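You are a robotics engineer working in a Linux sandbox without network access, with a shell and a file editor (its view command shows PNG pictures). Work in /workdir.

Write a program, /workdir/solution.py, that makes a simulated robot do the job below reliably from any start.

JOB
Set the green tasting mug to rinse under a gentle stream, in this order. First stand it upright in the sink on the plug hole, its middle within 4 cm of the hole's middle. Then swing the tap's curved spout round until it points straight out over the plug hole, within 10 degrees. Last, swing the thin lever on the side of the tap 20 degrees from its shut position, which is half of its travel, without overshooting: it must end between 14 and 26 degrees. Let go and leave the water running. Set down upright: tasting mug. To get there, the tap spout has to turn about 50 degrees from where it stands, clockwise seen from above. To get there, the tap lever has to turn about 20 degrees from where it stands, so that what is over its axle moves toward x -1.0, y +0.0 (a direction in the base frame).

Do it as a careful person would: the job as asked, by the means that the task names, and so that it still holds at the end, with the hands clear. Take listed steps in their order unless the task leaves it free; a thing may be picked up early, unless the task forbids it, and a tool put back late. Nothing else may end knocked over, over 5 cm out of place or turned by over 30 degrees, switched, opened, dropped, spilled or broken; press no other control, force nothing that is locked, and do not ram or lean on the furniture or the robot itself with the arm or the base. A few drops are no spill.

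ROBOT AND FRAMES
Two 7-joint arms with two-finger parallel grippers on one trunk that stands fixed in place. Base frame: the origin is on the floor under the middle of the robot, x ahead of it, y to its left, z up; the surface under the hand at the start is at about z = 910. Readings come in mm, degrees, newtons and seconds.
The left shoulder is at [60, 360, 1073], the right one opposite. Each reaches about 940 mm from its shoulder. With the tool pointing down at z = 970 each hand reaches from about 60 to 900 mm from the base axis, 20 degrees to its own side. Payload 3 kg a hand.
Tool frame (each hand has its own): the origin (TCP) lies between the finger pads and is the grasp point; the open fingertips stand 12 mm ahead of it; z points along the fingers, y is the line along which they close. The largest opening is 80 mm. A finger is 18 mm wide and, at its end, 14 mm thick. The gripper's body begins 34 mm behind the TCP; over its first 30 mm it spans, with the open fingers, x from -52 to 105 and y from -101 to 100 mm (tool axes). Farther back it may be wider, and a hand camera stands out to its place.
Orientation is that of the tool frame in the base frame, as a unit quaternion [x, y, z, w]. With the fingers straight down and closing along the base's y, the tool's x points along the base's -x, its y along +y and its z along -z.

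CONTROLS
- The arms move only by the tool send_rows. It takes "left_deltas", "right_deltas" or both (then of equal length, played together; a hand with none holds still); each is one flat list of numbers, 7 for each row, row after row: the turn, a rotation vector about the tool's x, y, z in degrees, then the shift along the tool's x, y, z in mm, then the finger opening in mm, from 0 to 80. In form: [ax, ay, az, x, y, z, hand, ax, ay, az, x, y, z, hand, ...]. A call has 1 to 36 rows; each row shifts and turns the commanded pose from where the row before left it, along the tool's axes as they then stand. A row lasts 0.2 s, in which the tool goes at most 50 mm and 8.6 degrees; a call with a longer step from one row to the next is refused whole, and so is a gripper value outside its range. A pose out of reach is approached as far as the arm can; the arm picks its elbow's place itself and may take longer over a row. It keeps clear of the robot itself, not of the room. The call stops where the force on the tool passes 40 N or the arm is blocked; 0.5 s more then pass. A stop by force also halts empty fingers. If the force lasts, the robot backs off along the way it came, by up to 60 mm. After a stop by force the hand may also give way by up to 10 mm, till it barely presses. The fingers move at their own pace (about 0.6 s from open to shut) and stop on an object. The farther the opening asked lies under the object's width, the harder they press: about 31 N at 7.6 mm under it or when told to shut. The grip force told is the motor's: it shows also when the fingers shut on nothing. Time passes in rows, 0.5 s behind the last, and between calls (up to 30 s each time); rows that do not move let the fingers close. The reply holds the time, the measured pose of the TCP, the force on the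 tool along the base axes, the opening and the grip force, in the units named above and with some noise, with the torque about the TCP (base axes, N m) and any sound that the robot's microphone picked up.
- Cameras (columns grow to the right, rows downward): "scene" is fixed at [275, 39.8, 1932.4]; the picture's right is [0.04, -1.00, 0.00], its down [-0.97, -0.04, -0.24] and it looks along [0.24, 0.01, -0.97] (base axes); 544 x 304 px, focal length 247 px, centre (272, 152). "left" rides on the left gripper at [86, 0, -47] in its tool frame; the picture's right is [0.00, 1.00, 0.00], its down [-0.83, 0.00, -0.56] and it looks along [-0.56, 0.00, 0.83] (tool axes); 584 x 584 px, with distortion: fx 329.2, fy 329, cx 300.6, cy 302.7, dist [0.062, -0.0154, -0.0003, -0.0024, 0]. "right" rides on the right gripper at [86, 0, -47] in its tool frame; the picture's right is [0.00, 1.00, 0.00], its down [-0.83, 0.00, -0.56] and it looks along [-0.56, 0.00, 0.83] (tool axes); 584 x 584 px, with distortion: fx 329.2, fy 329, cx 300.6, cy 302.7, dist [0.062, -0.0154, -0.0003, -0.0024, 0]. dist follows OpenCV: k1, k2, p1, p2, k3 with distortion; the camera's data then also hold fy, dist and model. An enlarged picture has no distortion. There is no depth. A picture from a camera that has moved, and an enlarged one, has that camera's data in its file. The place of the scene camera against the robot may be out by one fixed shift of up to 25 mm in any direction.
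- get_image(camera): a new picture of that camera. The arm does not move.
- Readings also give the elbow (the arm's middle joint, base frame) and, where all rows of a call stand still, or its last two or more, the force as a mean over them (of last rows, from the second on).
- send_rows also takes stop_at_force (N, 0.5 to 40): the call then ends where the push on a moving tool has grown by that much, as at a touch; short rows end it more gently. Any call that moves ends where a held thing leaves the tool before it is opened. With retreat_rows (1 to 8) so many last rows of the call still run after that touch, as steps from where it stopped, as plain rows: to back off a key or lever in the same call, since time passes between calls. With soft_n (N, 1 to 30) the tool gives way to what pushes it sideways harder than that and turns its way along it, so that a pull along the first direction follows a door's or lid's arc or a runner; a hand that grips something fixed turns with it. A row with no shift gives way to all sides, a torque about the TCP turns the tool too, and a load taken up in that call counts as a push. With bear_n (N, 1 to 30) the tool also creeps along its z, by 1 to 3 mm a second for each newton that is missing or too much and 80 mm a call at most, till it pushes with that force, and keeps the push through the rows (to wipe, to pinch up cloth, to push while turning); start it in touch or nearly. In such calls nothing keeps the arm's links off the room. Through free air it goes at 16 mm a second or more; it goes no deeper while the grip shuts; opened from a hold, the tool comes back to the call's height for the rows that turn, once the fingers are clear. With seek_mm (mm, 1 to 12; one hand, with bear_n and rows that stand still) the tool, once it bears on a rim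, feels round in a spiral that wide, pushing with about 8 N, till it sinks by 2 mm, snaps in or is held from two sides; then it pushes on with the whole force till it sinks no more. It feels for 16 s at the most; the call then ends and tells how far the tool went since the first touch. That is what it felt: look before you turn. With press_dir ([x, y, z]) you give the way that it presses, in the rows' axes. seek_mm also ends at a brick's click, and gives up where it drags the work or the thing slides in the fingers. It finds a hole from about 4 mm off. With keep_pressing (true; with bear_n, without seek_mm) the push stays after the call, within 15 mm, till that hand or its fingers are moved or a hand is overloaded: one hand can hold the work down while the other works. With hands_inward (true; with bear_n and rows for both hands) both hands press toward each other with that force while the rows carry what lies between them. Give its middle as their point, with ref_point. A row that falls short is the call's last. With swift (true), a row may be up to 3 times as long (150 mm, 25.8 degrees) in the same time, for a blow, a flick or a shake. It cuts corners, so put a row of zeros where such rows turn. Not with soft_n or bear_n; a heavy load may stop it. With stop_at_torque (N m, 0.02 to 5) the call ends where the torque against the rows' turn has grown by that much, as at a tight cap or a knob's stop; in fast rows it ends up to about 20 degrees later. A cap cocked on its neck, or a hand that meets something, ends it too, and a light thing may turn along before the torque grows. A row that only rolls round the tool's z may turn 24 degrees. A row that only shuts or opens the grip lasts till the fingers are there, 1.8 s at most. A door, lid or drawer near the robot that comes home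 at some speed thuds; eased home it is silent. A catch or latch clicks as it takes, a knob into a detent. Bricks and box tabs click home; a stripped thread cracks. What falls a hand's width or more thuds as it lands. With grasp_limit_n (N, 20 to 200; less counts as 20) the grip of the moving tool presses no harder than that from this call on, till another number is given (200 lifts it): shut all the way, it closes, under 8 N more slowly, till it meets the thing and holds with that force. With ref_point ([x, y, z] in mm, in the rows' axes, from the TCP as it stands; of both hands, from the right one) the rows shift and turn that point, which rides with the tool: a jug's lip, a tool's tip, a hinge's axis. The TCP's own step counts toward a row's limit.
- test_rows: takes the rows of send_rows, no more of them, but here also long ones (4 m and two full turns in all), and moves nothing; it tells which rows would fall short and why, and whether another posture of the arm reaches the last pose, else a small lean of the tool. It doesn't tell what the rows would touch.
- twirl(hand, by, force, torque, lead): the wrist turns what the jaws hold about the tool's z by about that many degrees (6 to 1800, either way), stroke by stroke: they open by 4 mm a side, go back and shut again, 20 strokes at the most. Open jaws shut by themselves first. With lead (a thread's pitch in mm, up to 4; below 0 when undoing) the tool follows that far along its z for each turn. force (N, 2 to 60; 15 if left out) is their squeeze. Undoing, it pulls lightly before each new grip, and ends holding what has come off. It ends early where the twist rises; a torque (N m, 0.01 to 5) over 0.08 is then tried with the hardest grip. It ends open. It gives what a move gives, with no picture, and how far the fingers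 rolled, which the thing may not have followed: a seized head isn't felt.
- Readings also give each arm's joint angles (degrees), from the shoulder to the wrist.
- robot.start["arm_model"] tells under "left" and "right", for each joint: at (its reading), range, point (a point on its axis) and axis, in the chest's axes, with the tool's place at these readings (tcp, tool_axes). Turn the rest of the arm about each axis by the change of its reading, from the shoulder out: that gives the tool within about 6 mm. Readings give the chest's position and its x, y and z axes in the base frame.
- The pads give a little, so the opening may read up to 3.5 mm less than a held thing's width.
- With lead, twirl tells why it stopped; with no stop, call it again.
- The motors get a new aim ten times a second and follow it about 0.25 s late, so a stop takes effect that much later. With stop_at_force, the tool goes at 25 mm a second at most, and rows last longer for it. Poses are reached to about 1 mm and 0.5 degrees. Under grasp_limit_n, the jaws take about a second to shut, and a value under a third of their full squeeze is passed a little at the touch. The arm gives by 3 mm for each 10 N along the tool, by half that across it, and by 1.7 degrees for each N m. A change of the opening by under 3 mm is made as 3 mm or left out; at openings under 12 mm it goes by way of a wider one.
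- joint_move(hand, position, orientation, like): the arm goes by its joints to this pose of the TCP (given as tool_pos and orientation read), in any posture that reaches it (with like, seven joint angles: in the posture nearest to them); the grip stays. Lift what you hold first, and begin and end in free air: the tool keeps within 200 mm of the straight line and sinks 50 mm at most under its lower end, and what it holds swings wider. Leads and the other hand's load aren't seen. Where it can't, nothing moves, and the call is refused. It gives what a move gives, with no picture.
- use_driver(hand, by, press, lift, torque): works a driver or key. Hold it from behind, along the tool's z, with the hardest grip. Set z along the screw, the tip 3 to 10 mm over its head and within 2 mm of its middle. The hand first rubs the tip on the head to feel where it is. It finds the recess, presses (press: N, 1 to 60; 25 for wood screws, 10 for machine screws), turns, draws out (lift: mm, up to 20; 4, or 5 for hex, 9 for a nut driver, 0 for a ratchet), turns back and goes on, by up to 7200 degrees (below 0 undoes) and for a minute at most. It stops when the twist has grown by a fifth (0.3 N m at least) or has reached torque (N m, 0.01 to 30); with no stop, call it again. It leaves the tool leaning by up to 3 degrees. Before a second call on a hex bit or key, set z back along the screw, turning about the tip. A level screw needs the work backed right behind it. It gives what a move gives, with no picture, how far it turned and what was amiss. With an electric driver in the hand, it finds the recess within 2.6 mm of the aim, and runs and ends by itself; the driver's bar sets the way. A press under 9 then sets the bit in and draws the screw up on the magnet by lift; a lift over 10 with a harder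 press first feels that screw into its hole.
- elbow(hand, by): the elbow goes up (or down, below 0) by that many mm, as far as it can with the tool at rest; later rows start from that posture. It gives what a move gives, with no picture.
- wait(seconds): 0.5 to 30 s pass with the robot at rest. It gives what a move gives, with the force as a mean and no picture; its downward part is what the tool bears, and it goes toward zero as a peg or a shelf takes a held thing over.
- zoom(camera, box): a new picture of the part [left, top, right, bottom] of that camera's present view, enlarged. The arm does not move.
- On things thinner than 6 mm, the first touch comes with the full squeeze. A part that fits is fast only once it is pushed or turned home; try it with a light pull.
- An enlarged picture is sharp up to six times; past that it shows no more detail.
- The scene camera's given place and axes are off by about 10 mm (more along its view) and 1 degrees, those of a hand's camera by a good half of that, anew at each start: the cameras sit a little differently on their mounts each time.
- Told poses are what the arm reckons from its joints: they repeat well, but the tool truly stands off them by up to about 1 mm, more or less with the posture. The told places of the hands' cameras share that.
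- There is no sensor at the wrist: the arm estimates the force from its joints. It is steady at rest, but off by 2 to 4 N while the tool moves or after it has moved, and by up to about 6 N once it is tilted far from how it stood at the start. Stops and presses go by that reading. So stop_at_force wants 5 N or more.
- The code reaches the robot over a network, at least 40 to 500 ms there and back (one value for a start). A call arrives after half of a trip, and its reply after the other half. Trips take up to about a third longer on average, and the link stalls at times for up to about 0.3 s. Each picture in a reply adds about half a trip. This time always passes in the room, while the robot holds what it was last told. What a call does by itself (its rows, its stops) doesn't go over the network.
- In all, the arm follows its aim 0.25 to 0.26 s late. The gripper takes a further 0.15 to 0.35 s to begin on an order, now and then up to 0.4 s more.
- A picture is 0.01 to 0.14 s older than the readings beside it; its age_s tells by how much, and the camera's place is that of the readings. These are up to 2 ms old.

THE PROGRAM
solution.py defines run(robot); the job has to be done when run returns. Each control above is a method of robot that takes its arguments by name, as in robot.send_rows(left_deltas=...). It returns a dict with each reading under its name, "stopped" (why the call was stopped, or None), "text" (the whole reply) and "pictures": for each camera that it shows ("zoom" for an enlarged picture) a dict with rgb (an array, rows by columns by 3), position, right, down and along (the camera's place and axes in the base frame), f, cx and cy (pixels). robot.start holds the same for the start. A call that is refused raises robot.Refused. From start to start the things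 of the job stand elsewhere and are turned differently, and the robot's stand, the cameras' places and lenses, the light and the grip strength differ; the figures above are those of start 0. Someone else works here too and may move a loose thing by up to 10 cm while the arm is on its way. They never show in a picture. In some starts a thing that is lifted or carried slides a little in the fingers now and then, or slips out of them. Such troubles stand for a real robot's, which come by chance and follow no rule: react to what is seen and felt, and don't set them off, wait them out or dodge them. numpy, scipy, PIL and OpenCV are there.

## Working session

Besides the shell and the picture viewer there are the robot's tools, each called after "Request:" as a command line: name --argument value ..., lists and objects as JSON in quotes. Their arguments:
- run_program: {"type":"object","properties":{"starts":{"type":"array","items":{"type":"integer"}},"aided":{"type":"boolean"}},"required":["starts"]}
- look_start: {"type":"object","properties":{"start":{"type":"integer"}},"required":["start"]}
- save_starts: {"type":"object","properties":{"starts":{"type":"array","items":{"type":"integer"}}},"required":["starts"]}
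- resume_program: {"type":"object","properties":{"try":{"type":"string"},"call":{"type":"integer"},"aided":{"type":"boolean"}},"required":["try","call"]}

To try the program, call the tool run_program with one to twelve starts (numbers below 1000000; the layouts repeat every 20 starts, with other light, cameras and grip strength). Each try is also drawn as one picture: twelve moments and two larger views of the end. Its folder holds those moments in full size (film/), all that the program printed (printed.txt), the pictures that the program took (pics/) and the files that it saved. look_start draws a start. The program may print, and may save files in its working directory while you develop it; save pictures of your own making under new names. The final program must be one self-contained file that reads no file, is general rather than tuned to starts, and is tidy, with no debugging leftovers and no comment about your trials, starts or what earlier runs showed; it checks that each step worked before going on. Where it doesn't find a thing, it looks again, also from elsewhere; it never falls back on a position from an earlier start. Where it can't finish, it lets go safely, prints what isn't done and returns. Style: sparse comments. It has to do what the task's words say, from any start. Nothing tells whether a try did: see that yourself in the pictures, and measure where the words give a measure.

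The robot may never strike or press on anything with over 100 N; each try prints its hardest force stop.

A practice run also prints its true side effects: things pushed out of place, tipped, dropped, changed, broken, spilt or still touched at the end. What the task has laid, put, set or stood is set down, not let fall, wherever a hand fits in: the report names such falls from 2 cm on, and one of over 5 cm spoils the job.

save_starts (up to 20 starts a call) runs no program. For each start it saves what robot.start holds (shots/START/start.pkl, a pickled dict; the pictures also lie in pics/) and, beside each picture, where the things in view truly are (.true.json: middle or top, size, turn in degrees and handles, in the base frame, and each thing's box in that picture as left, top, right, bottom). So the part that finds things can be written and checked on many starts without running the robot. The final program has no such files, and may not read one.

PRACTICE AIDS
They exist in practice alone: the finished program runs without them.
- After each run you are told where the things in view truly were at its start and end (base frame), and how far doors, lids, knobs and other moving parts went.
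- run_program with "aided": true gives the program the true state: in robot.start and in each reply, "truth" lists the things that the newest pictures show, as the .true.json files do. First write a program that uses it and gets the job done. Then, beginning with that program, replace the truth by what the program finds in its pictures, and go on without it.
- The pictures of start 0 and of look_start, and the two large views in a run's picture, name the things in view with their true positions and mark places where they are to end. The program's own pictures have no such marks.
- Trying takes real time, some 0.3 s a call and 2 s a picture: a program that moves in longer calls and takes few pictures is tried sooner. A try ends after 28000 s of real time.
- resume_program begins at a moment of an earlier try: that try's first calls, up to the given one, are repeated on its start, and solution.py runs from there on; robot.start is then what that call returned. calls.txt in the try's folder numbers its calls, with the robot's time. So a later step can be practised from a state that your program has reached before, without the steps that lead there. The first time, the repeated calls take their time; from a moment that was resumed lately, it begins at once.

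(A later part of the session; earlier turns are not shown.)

View /workdir/dev/a.png

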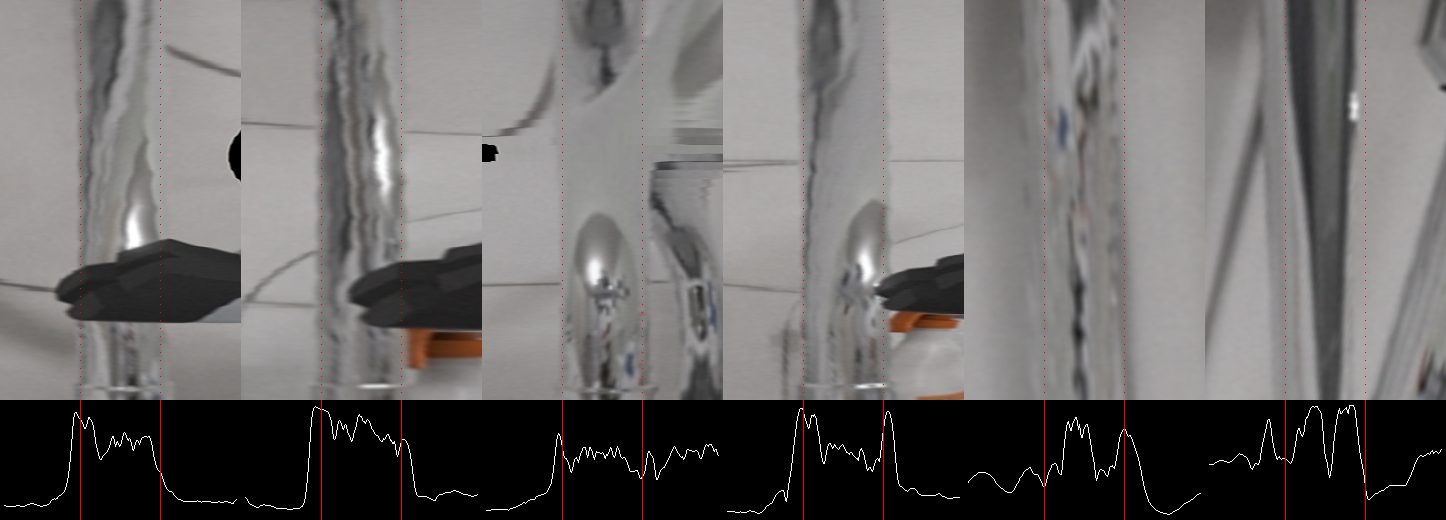

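```bash
cd /workdir && wc -l dev/main.py && cat dev/main.py
```

```text
584 dev/main.py
"""Stand the green mug on the plug hole, swing the spout over it, then open the tap half way."""
import cv2
import numpy as np
from scipy.ndimage import gaussian_filter1d, map_coordinates
from scipy.optimize import least_squares
from scipy.spatial.transform import Rotation

X, Y, Z = np.eye(3)
COUNTER_Z = 910
TRAVEL_HEIGHT = 325
LEVER_GOAL = 20

# Shapes in mm. Sink frame: origin in the plug hole, x toward the tap, z up.
HOLE_RING = (20.4, 30.8)
BOWL_FRONT, BOWL_BACK, BOWL_SIDE = -215, 156, 231
BOWL_FLOOR, BOWL_EDGE, WORKTOP, WALL = -2, 166, 168, 274
SPOUT_AXIS = np.array([205.0, 0.0, 424.0])
SPOUT_ARCH, SPOUT_DROP, SPOUT_TUBE = 95, 48, 10
LEVER_HUB = np.array([205.0, -57.5, 220.0])
LEVER_DOT = np.array([-17.2, -0.4, 1.5])
LEVER_TIP = np.array([0.0, -8.0, 106.0])
LEVER_ROD = 5
BOTTLE_RADIUS, LABEL_HEIGHT = 55, 50

# Mug frame: origin in the middle of the rim, x toward the handle, z up.
MUG_HEIGHT, MUG_RADIUS, MUG_WALL, MUG_GLAZE = 95, 39.3, 37.0, 37.3
MUG_HANDLE = np.array([[47, 0, -14], [55, 0, -14], [62, 0, -17], [68, 0, -24], [71, 0, -35],
                       [68, 0, -50], [58, 0, -67]], float)

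# Tool frame: edges of a fully open finger's dark pad, and the hand's plan as circles (x, y, radius).
PAD_EDGES = np.array([[(9.7, 48.3, -6.6), (9.7, 48.3, 10.3)], [(9.7, 47.3, 12.3), (9.7, 39.8, 12.3)],
                      [(-8.9, 39.8, 0), (-8.9, 39.8, -6.6)], [(-8.9, 39.8, -6.6), (-8.9, 48.3, -6.6)],
                      [(-8.9, 48.3, -6.6), (9.7, 48.3, -6.6)]])
HAND_PLAN = np.array([(0, 0, 52), (0, 50, 32), (0, -50, 32), (0, 78, 28), (0, -78, 28), (84, 0, 28)], float)


class Failed(Exception):
    pass


# ---------------------------------------------------------------- geometry

def unit(v):
    return v / np.maximum(np.linalg.norm(v, axis=-1, keepdims=True), 1e-9)


def wrap(degrees):
    return (degrees + 180) % 360 - 180


def heading(v):
    return np.degrees(np.arctan2(v[1], v[0]))


def frame(position=(0, 0, 0), axes=np.eye(3)):
    pose = np.eye(4)
    pose[:3, :3], pose[:3, 3] = axes, position
    return pose


def turn(vector):
    return frame(axes=Rotation.from_rotvec(vector, degrees=True).as_matrix())


def turn_of(pose):
    return Rotation.from_matrix(pose[:3, :3]).as_rotvec(degrees=True)


def from_six(numbers):
    return frame(numbers[:3]) @ turn(numbers[3:])


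def apply(pose, points):
    return np.asarray(points, float) @ pose[:3, :3].T + pose[:3, 3]


def tool_pose(position, yaw=0, tilt=0):
    """Fingers down, then raised forward by tilt and turned about the vertical by yaw."""
    return frame(position) @ turn(yaw * Z) @ turn((180 - tilt) * Y)


def circle(radius, count=36, z=0, phase=0):
    angles = np.linspace(0, 2 * np.pi, count, endpoint=False) + phase
    return np.stack([radius * np.cos(angles), radius * np.sin(angles), np.full(count, z)], 1)


def circle_edge(radius, rising, count=36, z=0):
    """Edge samples are pairs of close points; their order tells which side is the bright one."""
    return np.stack([circle(radius, count, z), circle(radius, count, z, -0.01 * rising)], 1)


def line_edges(segments, count):
    shares = np.linspace(0.15, 0.85, count)[:, None, None] + np.array([[0], [0.005]])
    return np.concatenate([a + shares * (b - a) for a, b in np.asarray(segments, float)])


def spout_frame(angle):
    return frame(SPOUT_AXIS) @ turn(angle * Z)


def spout_line(angle):
    arch = np.radians(np.arange(20, 181, 4))
    points = [(-SPOUT_ARCH * (1 - np.cos(a)), 0, SPOUT_ARCH * np.sin(a)) for a in arch]
    points += [(-2 * SPOUT_ARCH, 0, -drop) for drop in np.arange(6, SPOUT_DROP, 6)]
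    return apply(spout_frame(angle), points)


def lever_frame(angle):
    return frame(LEVER_HUB) @ turn(-angle * Y)


def lever_line(angle):
    return apply(lever_frame(angle), np.linspace(0.3, 0.97, 30)[:, None] * LEVER_TIP)


PAD_OUTLINE = np.concatenate([line_edges(PAD_EDGES * [1, -1, 1], 5), line_edges(PAD_EDGES[:, ::-1], 5)])
HOLE_OUTLINE = np.concatenate([circle_edge(HOLE_RING[0], -1, 24, z=2), circle_edge(HOLE_RING[1], 1, 24)])
BOWL_CORNERS = [(x, y, BOWL_EDGE) for x, y in ((BOWL_FRONT, BOWL_SIDE), (BOWL_BACK, BOWL_SIDE),
                                              (BOWL_BACK, -BOWL_SIDE), (BOWL_FRONT, -BOWL_SIDE))]
BOWL_OUTLINE = line_edges(list(zip(BOWL_CORNERS, BOWL_CORNERS[1:])), 10)
RIM_OUTLINE = circle_edge(MUG_GLAZE, 1, 72)


# ---------------------------------------------------------------- seeing

class View:
    """A hand camera's picture with the tool pose it was taken from."""

    def __init__(self, picture, arm):
        self.arm, self.tool, self.opening = arm, arm.pose, arm.opening
        self.focal = np.array([picture['f'], picture.get('fy', picture['f'])])
        self.centre = np.array([picture['cx'], picture['cy']]) - 0.5
        self.dist = np.array(picture.get('dist', np.zeros(5)), float)
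        rgb = cv2.GaussianBlur(np.asarray(picture['rgb'], np.float32), (0, 0), 0.8) + 1
        rgb /= np.median((rgb / rgb.mean(2, keepdims=True))[::4, ::4], (0, 1))
        r, g, b = rgb.transpose(2, 0, 1)
        self.grey = np.log(rgb.mean(2) + 60)
        self.green = np.clip((g - np.maximum(r, b)) / (g + 25), 0, 0.25)
        self.red = (r - (g + b) / 2) / (r + 40)

    def camera(self, mount=None):
        return self.tool @ (self.arm.mount if mount is None else mount)

    def pixels(self, local):
        k1, k2, p1, p2, k3 = self.dist
        x, y = np.moveaxis(local[..., :2] / np.maximum(local[..., 2:], 1e-3), -1, 0)
        r2 = np.minimum(x * x + y * y, 2.5)
        radial = 1 + r2 * (k1 + r2 * (k2 + r2 * k3))
        bent = [x * radial + 2 * p1 * x * y + p2 * (r2 + 2 * x * x),
                y * radial + 2 * p2 * x * y + p1 * (r2 + 2 * y * y)]
        return np.stack(bent, -1) * self.focal + self.centre

    def project(self, points, mount=None):
        return self.pixels(apply(np.linalg.inv(self.camera(mount)), points))

    def on_level(self, pixel, z):
        ideal = (np.reshape(pixel, (1, 1, 2)) - self.centre) / self.focal
        camera = self.camera()
        ray = camera[:3, :3] @ [*cv2.undistortPoints(ideal, np.eye(3), self.dist).ravel(), 1]
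        return camera[:3, 3] + ray * (z - camera[2, 3]) / ray[2]

    def without_fingers(self, image):
        hidden = np.zeros(image.shape, np.uint8)
        for side in (-1, 1):
            corners = [(x, side * (self.opening / 2 + y), z) for x in (-11, 12)
                       for y, z in ((-1, 14), (15, 14), (-1, -8), (28, -34), (8, -34))]
            outline = self.project(apply(self.tool, corners)).astype(np.int32)
            cv2.fillConvexPoly(hidden, cv2.convexHull(outline), 1)
        return np.where(hidden, np.nan, image)


def sample(image, pixels):
    return map_coordinates(image, [pixels[..., 1], pixels[..., 0]], order=1, cval=np.nan)


def bright_side(pairs):
    along = unit(pairs[:, 1] - pairs[:, 0])
    return np.stack([along[:, 1], -along[:, 0]], 1)


def match_edge(image, pairs, reach, contrast):
    """The steepest rise across each edge sample: its place, direction, and whether it is found and in view."""
    normal = bright_side(pairs)
    offsets = np.arange(-reach - 1, reach + 1.1, 0.25)
    profile = sample(image, pairs[:, :1] + offsets[:, None] * normal[:, None])
    rise = np.nan_to_num(profile[:, 8:] - profile[:, :-8])
    best = rise.argmax(1)
    in_view = np.isfinite(profile).all(1)
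    found = in_view & (rise.max(1) > contrast) & (best > 0) & (best < rise.shape[1] - 1)
    return pairs[:, 0] + offsets[best + 4, None] * normal, normal, found, in_view


def fit_edges(terms, extra, x, reaches):
    """Fit x to terms (image, draw, contrast, weight); also gives each term's matched and visible shares."""
    def misses(x):
        return [((draw(x)[:, 0] - place) * normal).sum(1) * found
                for (_, draw, _, _), (place, normal, found, _) in zip(terms, matches)]

    def residuals(x):
        return np.concatenate([miss * term[3] for miss, term in zip(misses(x), terms)] + [extra(x)])

    for reach in reaches:
        matches = [match_edge(image, draw(x), reach, contrast) for image, draw, contrast, _ in terms]
        x = least_squares(residuals, x, loss='soft_l1', x_scale='jac', max_nfev=12).x
    shares = [((found & (abs(miss) < 1.5)).sum() / max(in_view.sum(), 1), in_view.mean())
              for miss, (_, _, found, in_view) in zip(misses(x), matches)]
    return x, shares


def find_ring(view, image, around, span, bands):
    """The best place, level with around, for a ring given as bands (inner radius, outer radius, weight)."""
    steps = np.arange(-span, span, 1.25)
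    grid = around + np.stack(np.meshgrid(steps, steps, [0.0]), -1)[:, :, 0]
    pixels = np.clip(view.project(grid), -10, 1e4).astype(np.float32)
    level = cv2.remap(image - np.median(image), pixels, None, cv2.INTER_LINEAR)
    radius = 1.25 * np.hypot(*np.mgrid[-35:36, -35:36])
    rings = [((radius >= inner) & (radius <= outer), weight) for inner, outer, weight in bands]
    response = cv2.filter2D(level, -1, sum(weight * ring / ring.sum() for ring, weight in rings))
    return grid[np.unravel_index(response.argmax(), response.shape)]


def pad_term(view, mount_of):
    outline = apply(view.tool, PAD_OUTLINE)
    return view.grey, lambda x: view.project(outline, mount_of(x)), 0.03, 1.5


def mount_from_pads(view):
    """The error of the camera's told mount, from where the open fingers' pads show."""
    local = apply(np.linalg.inv(view.arm.told_mount), PAD_OUTLINE)
    across, along = np.arange(-18, 19, 1.5), np.arange(-30, 31, 2.5)
    shifts = np.stack(np.meshgrid(across, across, along), -1).reshape(-1, 1, 3)
    pixels, out = view.pixels(local[:, 0] - shifts), 5 * bright_side(view.pixels(local))
    rise = np.nan_to_num(sample(view.grey, pixels + out) - sample(view.grey, pixels - out))
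    guess = np.r_[shifts[np.clip(rise, -0.4, 0.4).sum(1).argmax(), 0], 0, 0, 0]
    term = pad_term(view, lambda x: view.arm.told_mount @ from_six(x))
    error, [(matched, _)] = fit_edges([term], lambda x: x[3:] / 0.2, guess, (6, 3))
    return error if matched > 0.6 else None


def find_red_dot(view, near, within):
    scale = view.focal[0] / np.linalg.norm(near - view.camera()[:3, 3])
    rows, columns = np.indices(view.red.shape)
    u, v = view.project(near)
    red = np.where(np.hypot(columns - u, rows - v) < within * scale, view.red, 0)
    smooth = cv2.GaussianBlur(red, (0, 0), scale)
    if smooth.max() < 0.15:
        return None
    v, u = np.unravel_index(smooth.argmax(), red.shape)
    weight = np.clip(red - smooth.max() / 2, 0, None) * (np.hypot(columns - u, rows - v) < 5 * scale)
    return np.array([(weight * columns).sum(), (weight * rows).sum()]) / weight.sum()


def tube_score(view, image, line, radius):
    """How much more streaked the picture is on a shiny tube round this line than just beside it."""
    across = unit(np.cross(np.gradient(line, axis=0), line - view.camera()[:3, 3]))
    offsets = np.linspace(-1.9, 1.9, 20)[:, None] * radius
    steps = np.minimum(abs(np.diff(sample(image, view.project(line[:, None] + offsets * across[:, None])))), 0.06)
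    gain = steps[:, [4, 5, 6, 12, 13, 14]].mean(1) - steps[:, [0, 1, 2, 16, 17, 18]].mean(1)
    return np.nan_to_num(gain).mean() / 0.06


def tube_angle(views, line_at, radius, angles):
    """The angle at which the views show the tube best, and how clearly (0 to 1)."""
    images = [view.without_fingers(view.grey) for view in views]
    scores = [np.mean([tube_score(view, image, line, radius) for view, image in zip(views, images)])
              for line in map(line_at, angles)]
    scores = gaussian_filter1d(scores, 1.5)
    return angles[scores.argmax()], scores.max()


def fit_rim(view, guess, slack, reaches):
    """The mug's frame from its green rim, or None; slack is how far each coordinate may leave the guess."""
    term = view.without_fingers(view.green), lambda x: view.project(apply(guess @ from_six(x), RIM_OUTLINE)), 0.02, 1
    x, [(matched, in_view)] = fit_edges([term], lambda x: x / slack, np.zeros(6), reaches)
    return guess @ from_six(x) if matched > 0.7 and in_view > 0.5 else None


def handle_heading(view, rim):
    body = np.concatenate([circle(MUG_RADIUS + 3, z=z) for z in (0, -MUG_HEIGHT)])
    votes = np.where(view.green > 0.1, 1.0, -1.0)
    cv2.fillConvexPoly(votes, cv2.convexHull(view.project(rim + body).astype(np.int32)), 0)
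    angles = np.arange(0, 360, 2)
    handles = np.array([rim + apply(turn(angle * Z), MUG_HANDLE) for angle in angles])
    scores = np.nansum(sample(view.without_fingers(votes), view.project(handles)), 1)
    return angles[gaussian_filter1d(scores, 2, mode='wrap').argmax()]


def find_standing_mug(view, around, span):
    """The frame of the upright mug whose rim is level with around, or None."""
    rim = find_ring(view, np.minimum(view.green, 0.1), around, span, [(37, 40, 1), (30, 35, -1)])
    mug = fit_rim(view, frame(rim), np.array([20, 20, 0.5, 0.2, 0.2, 0.1]), (5, 3))
    if mug is None or abs(mug[2, 3] - around[2]) > 10:
        return None
    rim = np.r_[mug[:2, 3], around[2]]
    return frame(rim) @ turn(handle_heading(view, rim) * Z)


def largest_patch(mask, least):
    mask = cv2.morphologyEx(mask.astype(np.uint8), cv2.MORPH_CLOSE, np.ones((13, 13), np.uint8))
    _, _, stats, middles = cv2.connectedComponentsWithStats(mask)
    areas = stats[1:, cv2.CC_STAT_AREA]
    return middles[1 + areas.argmax()] if len(areas) and areas.max() >= least else None


def find_bottle(view, worktop):
    label = largest_patch(view.red > 0.25, 900)
    if label is None:
        return None
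    front = view.on_level(label, worktop + LABEL_HEIGHT)[:2]
    return front + 24 * unit(front - view.camera()[:2, 3])


# ---------------------------------------------------------------- moving

class Arm:
    def __init__(self, robot, side):
        self.robot, self.side, self.jaws = robot, side, 80
        self.read(robot.start)
        picture = robot.start['pictures'][side]
        axes = Rotation.from_matrix(np.stack([picture[key] for key in ('right', 'down', 'along')], 1))
        self.told_mount = np.linalg.inv(self.pose) @ frame(picture['position'], axes.as_matrix())
        self.mount_error = np.zeros(6)
        self.shoulder = np.add(robot.start['chest position'], robot.start['arm_model'][side]['point'][0])
        self.first_view = View(picture, self)

    @property
    def mount(self):
        return self.told_mount @ from_six(self.mount_error)

    def read(self, reply):
        axes = Rotation.from_quat(reply[self.side + '_orientation']).as_matrix()
        self.pose = frame(reply[self.side + '_tool_pos'], axes)
        self.force = np.array(reply[self.side + '_contact_force'])
        self.opening = reply[self.side + '_opening']

    def rows(self, poses, step, ease=True):
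        """Rows through the poses, step mm long at most, that start and end gently."""
        poses = [self.pose, *poses]
        legs = [np.linalg.inv(a) @ b for a, b in zip(poses, poses[1:])]
        legs = np.array([np.r_[leg[:3, 3], turn_of(leg)] for leg in legs])
        lengths = np.maximum(np.linalg.norm(legs[:, :3], axis=1) / step, np.linalg.norm(legs[:, 3:], axis=1) / 8)
        marks = np.r_[0, np.cumsum(lengths + 1e-6)]
        count = int(np.ceil(marks[-1])) + 3 * ease
        pace = np.minimum(np.minimum(np.arange(count), np.arange(count)[::-1]) + 1, 4 if ease else 1)
        rows, last = [], self.pose
        for place in np.interp(np.cumsum(pace) / pace.sum() * marks[-1], marks, np.arange(len(poses))):
            leg = min(int(place), len(legs) - 1)
            pose = poses[leg] @ from_six(legs[leg] * (place - leg))
            change, last = np.linalg.inv(last) @ pose, pose
            rows.append([*turn_of(change), *change[:3, 3], self.jaws])
        return rows

    def deltas(self, rows):
        return {self.side + '_deltas': [float(number) for row in rows for number in row]}

    def play(self, rows, **options):
        """Gives why the rows were stopped, or None."""
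        rows = rows + [[0] * 6 + [self.jaws]] * 2
        for first in range(0, len(rows), 36):
            reply = self.robot.send_rows(**self.deltas(rows[first:first + 36]), **options)
            self.read(reply)
            if reply['stopped']:
                return reply['stopped']
        return None

    def move(self, *poses, step=40, **options):
        return self.play(self.rows(poses, step), **options)

    def go(self, *poses, step=40):
        """A move through free air that has to arrive."""
        stopped = self.move(*poses, step=step)
        if stopped or self.distance_to(poses[-1]) > 15:
            raise Failed(f'the {self.side} arm did not arrive ({stopped or "out of reach"})')

    def distance_to(self, pose):
        return np.linalg.norm(self.pose[:3, 3] - pose[:3, 3])

    def set_jaws(self, opening, **options):
        self.jaws = opening
        return self.play([[0] * 6 + [opening]], **options)

    def look(self):
        return View(self.robot.get_image(camera=self.side)['pictures'][self.side], self)


# ---------------------------------------------------------------- the job

class Job:
    def __init__(self, robot):
        self.left, self.right = self.arms = Arm(robot, 'left'), Arm(robot, 'right')
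        self.sink = self.bottle = self.spout = None
        self.sink_views, self.dots = [], []

    def level(self, height):
        return self.sink[2, 3] + height

    def at_travel_height(self, pose):
        return frame(Z * max(self.level(WORKTOP + TRAVEL_HEIGHT) - pose[2, 3], 0)) @ pose

    # ---- sink and tap

    def fit_sink(self, reaches):
        """Fit the sink's place and both camera mounts to all views; gives how well the plug hole matches."""
        def sink_of(x):
            return frame(x[:3]) @ turn(x[3] * Z)

        def mount_of(arm):
            first = 4 + 6 * self.arms.index(arm)
            return lambda x: arm.told_mount @ from_six(x[first:first + 6])

        def term(view, outline, weight):
            return (view.without_fingers(view.grey),
                    lambda x: view.project(apply(sink_of(x), outline), mount_of(view.arm)(x)), 0.05, weight)

        def extra(x):
            dot = apply(sink_of(x) @ lever_frame(0), LEVER_DOT)
            misses = [3 * (view.project(dot, mount_of(view.arm)(x)) - pixel) for view, pixel in self.dots]
            return np.concatenate([x[7:10] / 0.35, x[13:16] / 0.35, *misses])

        terms = [term(view, HOLE_OUTLINE, 1) for view in self.sink_views]
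        terms += [term(view, BOWL_OUTLINE, 0.4) for view in self.sink_views]
        terms += [pad_term(arm.first_view, mount_of(arm)) for arm in self.arms]
        guess = np.r_[self.sink[:3, 3], heading(self.sink[:, 0]), self.left.mount_error, self.right.mount_error]
        x, shares = fit_edges(terms, extra, guess, reaches)
        self.sink, self.left.mount_error, self.right.mount_error = sink_of(x), x[4:10], x[10:16]
        return shares[0][0] * shares[0][1]

    def survey(self):
        for arm in self.arms:
            arm.mount_error = mount_from_pads(arm.first_view)
        view = self.left.first_view
        around = view.on_level(view.centre - [0, 90], COUNTER_Z - WORKTOP)
        self.sink = frame(find_ring(view, view.grey, around, 400, [(8, 17, 1), (22, 29, -2), (34, 41, 1)]))
        self.sink_views = [view, self.right.first_view]
        print('match', self.fit_sink((6, 4, 3)), self.sink[:3, 3])
        views = self.tap_views()
        for view in views:
            pixel = find_red_dot(view, apply(self.sink @ lever_frame(0), LEVER_DOT), 20)
            if pixel is not None:
                self.dots.append((view, pixel))
        self.sink_views += views
        print('match', self.fit_sink((4, 3)), self.sink[:3, 3], heading(self.sink[:, 0]), len(self.dots))
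        self.read_spout(views)

    def tap_views(self):
        views = []
        for position, yaw, tilt in (((-130, -40, 500), 5, 22), ((-50, 200, 480), -45, 30)):
            self.left.go(self.sink @ tool_pose(position, yaw, tilt))
            views.append(self.left.look())
        return views

    def read_spout(self, views):
        angle, clarity = tube_angle(views, lambda a: apply(self.sink, spout_line(a)), SPOUT_TUBE,
                                    np.arange(-75, 75, 0.5))
        print('spout', angle, clarity)
        self.spout = angle

    def swing_spout(self, goal):
        arm = self.left
        hold = frame(-SPOUT_ARCH * X) @ tool_pose((0, 0, 0), 0, 50) @ frame(-(SPOUT_ARCH + 2) * Z)

        def pose(angle, back=0):
            return self.sink @ spout_frame(angle) @ hold @ frame(-back * Z)

        arm.go(self.sink @ tool_pose((-90, -40, 540), 10, 35), pose(self.spout, 60))
        print(arm.move(pose(self.spout), step=15))
        arm.set_jaws(0)
        print('grip', arm.opening)
        print(arm.move(*[pose(a) for a in np.linspace(self.spout, goal, 12)[1:]], step=8))
        arm.set_jaws(80)
        arm.go(arm.pose @ frame(-70 * Z))

    def read_lever(self, view):
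        angle, clarity = tube_angle([view], lambda a: apply(self.sink, lever_line(a)), LEVER_ROD,
                                    np.arange(-8, 48, 0.25))
        pixel = find_red_dot(view, apply(self.sink @ lever_frame(LEVER_GOAL), LEVER_DOT), 15)
        angles = np.arange(-8, 48, 0.25)
        dots = np.array([apply(self.sink @ lever_frame(a), LEVER_DOT) for a in angles])
        misses = np.linalg.norm(view.project(dots) - pixel, axis=1)
        print('lever', angle, clarity, 'dot', angles[misses.argmin()], misses.min())
        return angle

    def swing_lever(self, goal):
        arm = self.left
        along = tool_pose((0, 0, 0), 40, 62)[:3, 2]
        closing = unit(np.cross(LEVER_TIP, along))
        hold = frame(0.83 * LEVER_TIP - 2 * along, np.stack([np.cross(closing, along), closing, along], 1))

        def pose(angle, back=0):
            return self.sink @ lever_frame(angle) @ hold @ frame(-back * Z)

        standoff = pose(5, 90)
        entry = frame(-220 * self.sink[:3, 0] + 50 * Z) @ standoff
        arm.go(self.sink @ tool_pose((-130, -40, 500), 5, 22), entry, standoff)
        angle = self.read_lever(arm.look())
        angle = 0
        arm.jaws = 40
        arm.go(pose(angle, 35))
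        print(arm.move(pose(angle), step=10))
        arm.set_jaws(0)
        print('grip', arm.opening)
        arm.look()
        print(arm.move(*[pose(a) for a in np.linspace(angle, goal, 6)[1:]], step=2.5))
        print('short', arm.pose[:3, 3] - pose(goal)[:3, 3])
        arm.look()
        arm.set_jaws(40)
        arm.go(arm.pose @ frame(-35 * Z))
        arm.jaws = 80
        arm.go(standoff)
        self.read_lever(arm.look())
        arm.go(entry, self.sink @ tool_pose((-130, -40, 500), 5, 22))

    # ---- mug

    def over(self, point, yaw=0):
        """A right hand pose at travel height, as nearly over the point as the arm reaches there."""
        reach = (point - self.right.shoulder)[:2]
        spot = self.right.shoulder[:2] + reach * min(1, 665 / np.linalg.norm(reach))
        return tool_pose([*spot, self.level(WORKTOP + TRAVEL_HEIGHT)], yaw)

    def place_mug(self):
        arm = self.right
        self.left.go(self.sink @ tool_pose((-120, 270, 540), -50, 5))
        rim_z = self.level(WORKTOP + MUG_HEIGHT)
        view = arm.first_view
        print('bottle', find_bottle(view, self.level(WORKTOP)))
        patch = largest_patch(view.green > 0.1, 60)
        arm.go(self.over(view.on_level(patch, rim_z - 30)))
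        view = arm.look()
        mug = find_standing_mug(view, np.r_[arm.pose[:2, 3], rim_z], 250)
        print('mug', mug[:3, 3], heading(mug[:, 0]), apply(mug, 19 * X))
        side = min((s for s in range(180, 275, 5) if abs(wrap(s - heading(mug[:, 0]))) > 42), key=lambda s: abs(s - 210))

        def pinch(rim, side, lift=0):
            return tool_pose(rim + apply(turn(side * Z), [MUG_WALL, 0, lift - 20]), side + 90)

        arm.go(self.over(pinch(mug[:3, 3], side)[:3, 3], side + 90), pinch(mug[:3, 3], side, 60))
        view = arm.look()
        mug = find_standing_mug(view, mug[:3, 3], 130)
        print('mug', mug[:3, 3], heading(mug[:, 0]), apply(mug, 19 * X))
        arm.set_jaws(32)
        print(arm.move(pinch(mug[:3, 3], side, 40), pinch(mug[:3, 3], side), step=10, stop_at_force=8))
        arm.set_jaws(0)
        slack = np.array([5, 5, 10, 5, 5, 0.1])
        held = np.linalg.inv(arm.pose) @ mug

        def check():
            seen = fit_rim(arm.look(), arm.pose @ held, slack, (25, 10, 4))
            print('held', None if seen is None else (seen[:3, 3] - (arm.pose @ held)[:3, 3], np.degrees(seen[:2, 2])))

        check()
        arm.go(pinch(mug[:3, 3], side, 45), step=12)
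        check()
        hole = self.sink[:3, 3]
        end = heading(arm.shoulder - hole) % 360
        lane = min(mug[0, 3], hole[0] - 90)
        goal = np.r_[hole[:2], self.level(BOWL_FLOOR + MUG_HEIGHT)]
        print(arm.robot.test_rows(**arm.deltas(arm.rows([pinch(goal, end)], 1000, False))))
        print(arm.robot.test_rows(**arm.deltas(arm.rows([pinch(goal + [100, 100, 0], end)], 1000, False))))
        arm.go(pinch(np.r_[lane, mug[1, 3], rim_z], side, 45), pinch(np.r_[lane, hole[1] - 60, rim_z], end, 45), step=25)
        arm.go(pinch(goal + [-20, -15, 0], end, 150), pinch(goal, end, 40), step=20)
        check()
        self.left.look()
        print(arm.move(pinch(goal, end, -10), step=4, stop_at_force=6))
        print('down', arm.pose[:3, 3] - pinch(goal, end)[:3, 3])
        check()
        arm.set_jaws(32)
        arm.go(frame(60 * Z) @ arm.pose, step=15)
        arm.jaws = 80
        arm.go(frame([-30, -30, 80]) @ arm.pose)
        mug = find_standing_mug(arm.look(), goal, 130)
        print('mug', mug[:3, 3], heading(mug[:, 0]), apply(mug, 19 * X))
        arm.go(pinch(np.r_[hole[0] - 110, hole[1] - 80, rim_z], end, 100), tool_pose((400, hole[1] - 520, 1300)))


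def run(robot):
    job = Job(robot)
    job.survey()
    job.place_mug()
    job.read_spout(job.tap_views())
    job.swing_spout(0)
    job.read_spout(job.tap_views())
    job.swing_lever(LEVER_GOAL)
    job.read_spout(job.tap_views())
```

```bash
cd /workdir && cat dev/wrap.py && echo ------- && cat dev/rp.py && echo ------- && cat dev/tr.py && echo ------- && cat dev/kin.py && echo ------- && cat dev/lev.py && ls runs dev
```

```text
# ---- development wrapper
import pickle as _pk, traceback as _tb, time as _tm
np.set_printoptions(precision=1, suppress=True, linewidth=200)
class _Spy:
    def __init__(s, r): s._r = r; s.start = r.start; s.Refused = r.Refused; s.log = [('start', {}, r.start)]
    def __getattr__(s, n):
        f = getattr(s._r, n)
        def g(**k):
            r = f(**k); s.log.append((n, k, r))
            if 'time_s' in r:
                h = 'left' if 'left_deltas' in k or k.get('hand') == 'left' else 'right'
                print(f'   #{len(s.log)-1}', h[0], r['time_s'], r[h + '_tool_pos'], 'F', r[h + '_contact_force'], 'op', r[h + '_opening'], r[h + '_grip_force'], [round(a) for a in r[h + '_joint angles']], r['stopped'] or '', {a: b for a, b in r.items() if not a.startswith(('left', 'right', 'chest')) and a not in ('stopped', 'text', 'time_s', 'truth', 'pictures')} or '')
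            elif n != 'test_rows':
                print(f'   #{len(s.log)-1} pic', k.get('camera'), [(t['name'][-5:], t.get('now', (t.get('centre'), t.get('yaw'), t.get('tilt')))) for t in r.get('truth', []) if t['name'] in ('tasting mug', 'tap spout', 'tap lever')] or '')
            return r
        return g
_run = run
def run(robot):
    spy = _Spy(robot)
    try: _run(spy)
    except Exception: print(_tb.format_exc())
    _pk.dump(spy.log, open('log.pkl', 'wb'))
-------
import pickle,copy
class Replay:
    class Refused(Exception):pass
    def __init__(s,run):
        s.log=pickle.load(open(f'/workdir/runs/{run}/log.pkl','rb'));s.start=s.log[0][2];s.k=0
    def __getattr__(s,n):
        def g(**k):
            s.k+=1;assert s.log[s.k][0]==n,(n,s.k,s.log[s.k][0]);return s.log[s.k][2]
        return g
def views(job,log,View):
    out={}
    for k,(n,a,r) in enumerate(log):
        if 'time_s' in r:
            for arm in job.arms: arm.read(r)
        elif n in('get_image','zoom') and a['camera']!='scene':
            v=View(list(r['pictures'].values())[0],getattr(job,a['camera']));v.truth={t['name']:t for t in r.get('truth',[])};v.rgb=list(r['pictures'].values())[0]['rgb'];v.kind=n;out[k]=v
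    return out
-------
import json,pickle,glob
def truth(i):
    T={}
    for f in glob.glob(f'/workdir/shots/{i}/pics/*.true.json'):
        for t in json.load(open(f))['things']: T[t['name']]=t
    return T
def start(i): return pickle.load(open(f'/workdir/shots/{i}/start.pkl','rb'))
if __name__=='__main__':
  for i in range(20):
    T=truth(i);s=start(i)
    m=T['tasting mug'];b=T['sink bowl inside'];sp=T['tap spout'];l=T['tap lever']
    print(i,'mug',m['centre'],m['size'],m['yaw'],m['handles'],'sink',b['top'],b['size'],b['yaw'])
    print('   spout',sp['pivot'],sp['now'],sp['handles'],sp['shut_open'],'lever',l['pivot'],l['axis'],l['now'],l['handles'],'spray',T.get('spray bottle trigger',{}).get('pivot'),[k for k in T if k not in('tasting mug','sink bowl inside','tap spout','tap lever','spray bottle trigger')])
    print('   L',s['left_tool_pos'],s['left_orientation'],'R',s['right_tool_pos'],s['right_orientation'],s['chest position'],s['pictures']['scene']['position'],s['pictures']['scene']['f'],s['pictures']['left']['f'],s['pictures']['right']['f'])
-------
from vis0 import *
from tr import start,truth
def rv(a,t):
    K=np.array([[0,-a[2],a[1]],[a[2],0,-a[0]],[-a[1],a[0],0]]);return np.eye(3)+np.sin(t)*K+(1-np.cos(t))*K@K
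class Kin:
    def __init__(s,side,st=None):
        st=st or start(0);m=st['arm_model'][side];s.side=side
        s.q0=np.array(m['at']);s.lim=np.array(m['range']);o=np.array([0,0,1073.])
        s.P=np.array(m['point'])+o;s.A=np.array(m['axis']);s.A/=np.linalg.norm(s.A,axis=1)[:,None];s.t=np.array(m['tcp'])+o;s.R=np.array(m['tool_axes']).T
    def fk(s,q):
        R=np.eye(3);t=np.zeros(3);P=[];A=[]
        for p,a,d in zip(s.P,s.A,np.radians(q-s.q0)):
            P.append(R@p+t);A.append(R@a);Q=rv(a,d);t=t+R@(p-Q@p);R=R@Q
        return R@s.t+t,R@s.R,np.array(P),np.array(A)
    def jac(s,q):
        p,R,P,A=s.fk(q);return p,R,np.r_[np.cross(A,p-P).T/1000,A.T*.3]
    def ik(s,q,p1,R1,n=25):
        q=np.array(q,float)
        for _ in range(n):
            p,R,J=s.jac(q);e=np.r_[(p1-p)/1000,Rot.from_matrix(R1@R.T).as_rotvec()*.3]
            if np.linalg.norm(e)<2e-4:break
            d=J.T@np.linalg.solve(J@J.T+1e-4*np.eye(6),e);d*=min(1,.2/np.abs(d).max())
            q=np.clip(q+np.degrees(d),*s.lim.T)
        return q,np.linalg.norm(e)*1000
    def path(s,q,p1,R1,n=8):
        p,R=s.fk(q)[:2];w=Rot.from_matrix(R1@R.T).as_rotvec()
        for k in np.arange(1,n+1)/n:q,e=s.ik(q,p+(p1-p)*k,Rot.from_rotvec(w*k).as_matrix()@R)
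        return q,e
    def swivel(s,q,deg):
        p,R,P,A=s.fk(q);ax=P[4]-P[0]
        def ang(q):
            Q=s.fk(q)[2];a=Q[4]-Q[0];a/=np.linalg.norm(a);e=Q[3]-Q[0];u=Z-a*a[2];return np.degrees(np.arctan2(e@np.cross(a,u),e@u))
        for _ in range(80):
            a=ang(q)
            if abs(a-deg)<1:break
            n=np.linalg.svd(s.jac(q)[2])[2][-1];g=ang(q+n)-a;q,e=s.ik(q+n*np.clip((deg-a)/g,-8,8),p,R)
        return q,ang(q)
    def spheres(s,q):
        p,R,P,A=s.fk(q);W=P[4];b=A[5]*(-1 if s.side=='left' else 1);f=A[4]*np.sign(A[4]@(W-P[3]));t=R[:,2];P7=p-207*t
        S=[(W+b*k,r) for k,r in((-15,52),(35,55),(78,54))]+[(W+b*y-f*z,r) for y,z,r in((90,50,38),(88,80,36),(84,110,35),(75,140,36),(45,180,48),(0,215,58),(0,260,58),(0,310,60))]+[(P[3]+A[3]*k,60) for k in(-55,0,55)]
        S+=[(P7+t*k,47) for k in(-38,0,35,65)]+[((P7+W)/2,52)]
        S+=[(p+R@[x,y,z],r) for y in np.linspace(-82,82,9) for x,z,r in((0,-54,21),(0,-80,24))]+[(p+R@[0,y,-90],32) for y in(-35,0,35)]+[(p+R@[-36,y,-52],17) for y in(-8,8)]+[(p+R@[86,y,-58],24) for y in(-6,6)]+[(p+R@[55,0,-65],15)]
        return np.array([c for c,r in S]),np.array([r for c,r in S])
if __name__=='__main__':
    import re
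    from mont import mont
    K={h:Kin(h) for h in('left','right')};q={h:K[h].q0 for h in K}
    for l in open('../runs/003_start0/printed.txt'):
        m=re.match(r'(left|right) t \S+ (\[.*?\]) (\[.*?\]).*op \S+ \S+ (\[.*?\])',l)
        if m:
            h=m[1];p=np.array(eval(m[2]));R=Rot.from_quat(eval(m[3])).as_matrix();qt=np.array(eval(m[4]))
            print(h,K[h].fk(qt)[0]-p,qt,K[h].path(q[h],p,R)[0]-qt);q[h]=qt
    L,V=load('003_start0');ims=[]
    for v,qs in[(V['Sz'],dict(left=[-2.5,-0.7,5.6,133.9,-48.2,3.1,50.7],right=K['right'].q0))]+[(View(start(i)['pictures']['scene'],'scene'),{h:start(i)[h+'_joint angles'] for h in K}) for i in(0,16,3)]:
        im=cv2.resize(v.rgb[...,::-1],None,fx=1.5,fy=1.5,interpolation=cv2.INTER_CUBIC);m=np.zeros(im.shape[:2],np.uint8)
        for h in K:
            for c,r in zip(*K[h].spheres(np.array(qs[h]))): cv2.circle(m,tuple((v.project(c)*1.5).astype(int)),int(1.5*r*v.f[0]/((c-v.p)@v.A[:,2])),1,-1)
        cv2.drawContours(im,cv2.findContours(m,cv2.RETR_LIST,1)[0],-1,(0,0,255));ims.append(im)
    cv2.imwrite('a.png',mont(ims,2))
-------
from kin import *
def spout_pts(piv,ang):
    d=rot(Z,ang)@-X;a=np.radians(np.arange(0,181,6))
    S=[(0,z) for z in np.arange(910,1166,10)]+list(zip(95-95*np.cos(a),1166+95*np.sin(a)))+[(190,z) for z in(1156,1146,1136,1124)]
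    return np.array([[piv[0],piv[1],0]+r*d+z*Z for r,z in S]),np.array([21 if z<995 else 11 for r,z in S])
def clear(K,q,piv,ang=0):
    C,r=K.spheres(q);S,sr=spout_pts(piv,ang)
    D=(np.linalg.norm(C[:,None]-S,axis=2)-sr).min(1)-r
    n=S[-1];st=(np.sqrt(((C[:,:2]-n[:2])**2).sum(1)+np.maximum(C[:,2]-n[2],0)**2)-r).min()
    wall=(piv[0]+69-C[:,0]-r).min()
    ins=np.maximum(np.minimum(183-abs(C[:,0]-piv[0]+235),228-abs(C[:,1]-piv[1])),0)
    ctr=(np.hypot(ins,np.maximum(C[:,2]-913,0))-r).min()
    return np.array([D[:19].min(),D[19:].min(),st,wall,ctr])
ROD=np.array([0,-.078,1.]);ROD/=np.linalg.norm(ROD)
def lever_pose(piv,ang,yaw,tilt,h=88,flip=0):
    t=aim(yaw,tilt)[:,2];y=np.cross(ROD,t);y/=np.linalg.norm(y);R=np.stack([np.cross(y,t),y,t],1)@rot(Z,flip)
    return np.array([piv[0],piv[1],962])+rot(-Y,ang)@[0,-57-.078*h,h],R
if __name__=='__main__':
  K=Kin('left')
  for piv in[(778,250),(828,250),(778,150),(828,150),(878,200)]:
    out=[]
    for yaw in(-10,0,10,20,30,40):
        for tilt in(20,30,40,50,60,70,80):
            p,R=lever_pose(piv,0,yaw,tilt);q0,e=K.path(K.q0,p,R)
            if e>1:continue
            for sw in(None,-40,0,30,60):
                q,a=(q0,999) if sw is None else K.swivel(q0,sw)
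                q,e=K.ik(q,p,R)
                q2,e2=K.ik(q,*lever_pose(piv,22,yaw,tilt))
                if max(e,e2)>1:continue
                c=np.minimum(clear(K,q,piv),clear(K,q2,piv));out.append((min(c[0],c[1]*2,c[3],c[4],c[2]+20),yaw,tilt,round(a),c.round(),q.round()))
    out.sort(key=lambda o:-o[0]);print(piv)
    for o in out[:6]+[o for o in out if o[3]==999][:5]:print('  ',*o[1:])
dev:
a.png
b.png
base0.py
c.py
c1.py
c2.py
c3.py
c4.py
cal.pkl
cal3.pkl
crop.py
e1.py
kin.py
lev.py
main.py
mont.py
rp.py
t1.py
t2.py
tr.py
vis0.py
wrap.py

runs:
002_start21
003_start0
004_start0
```

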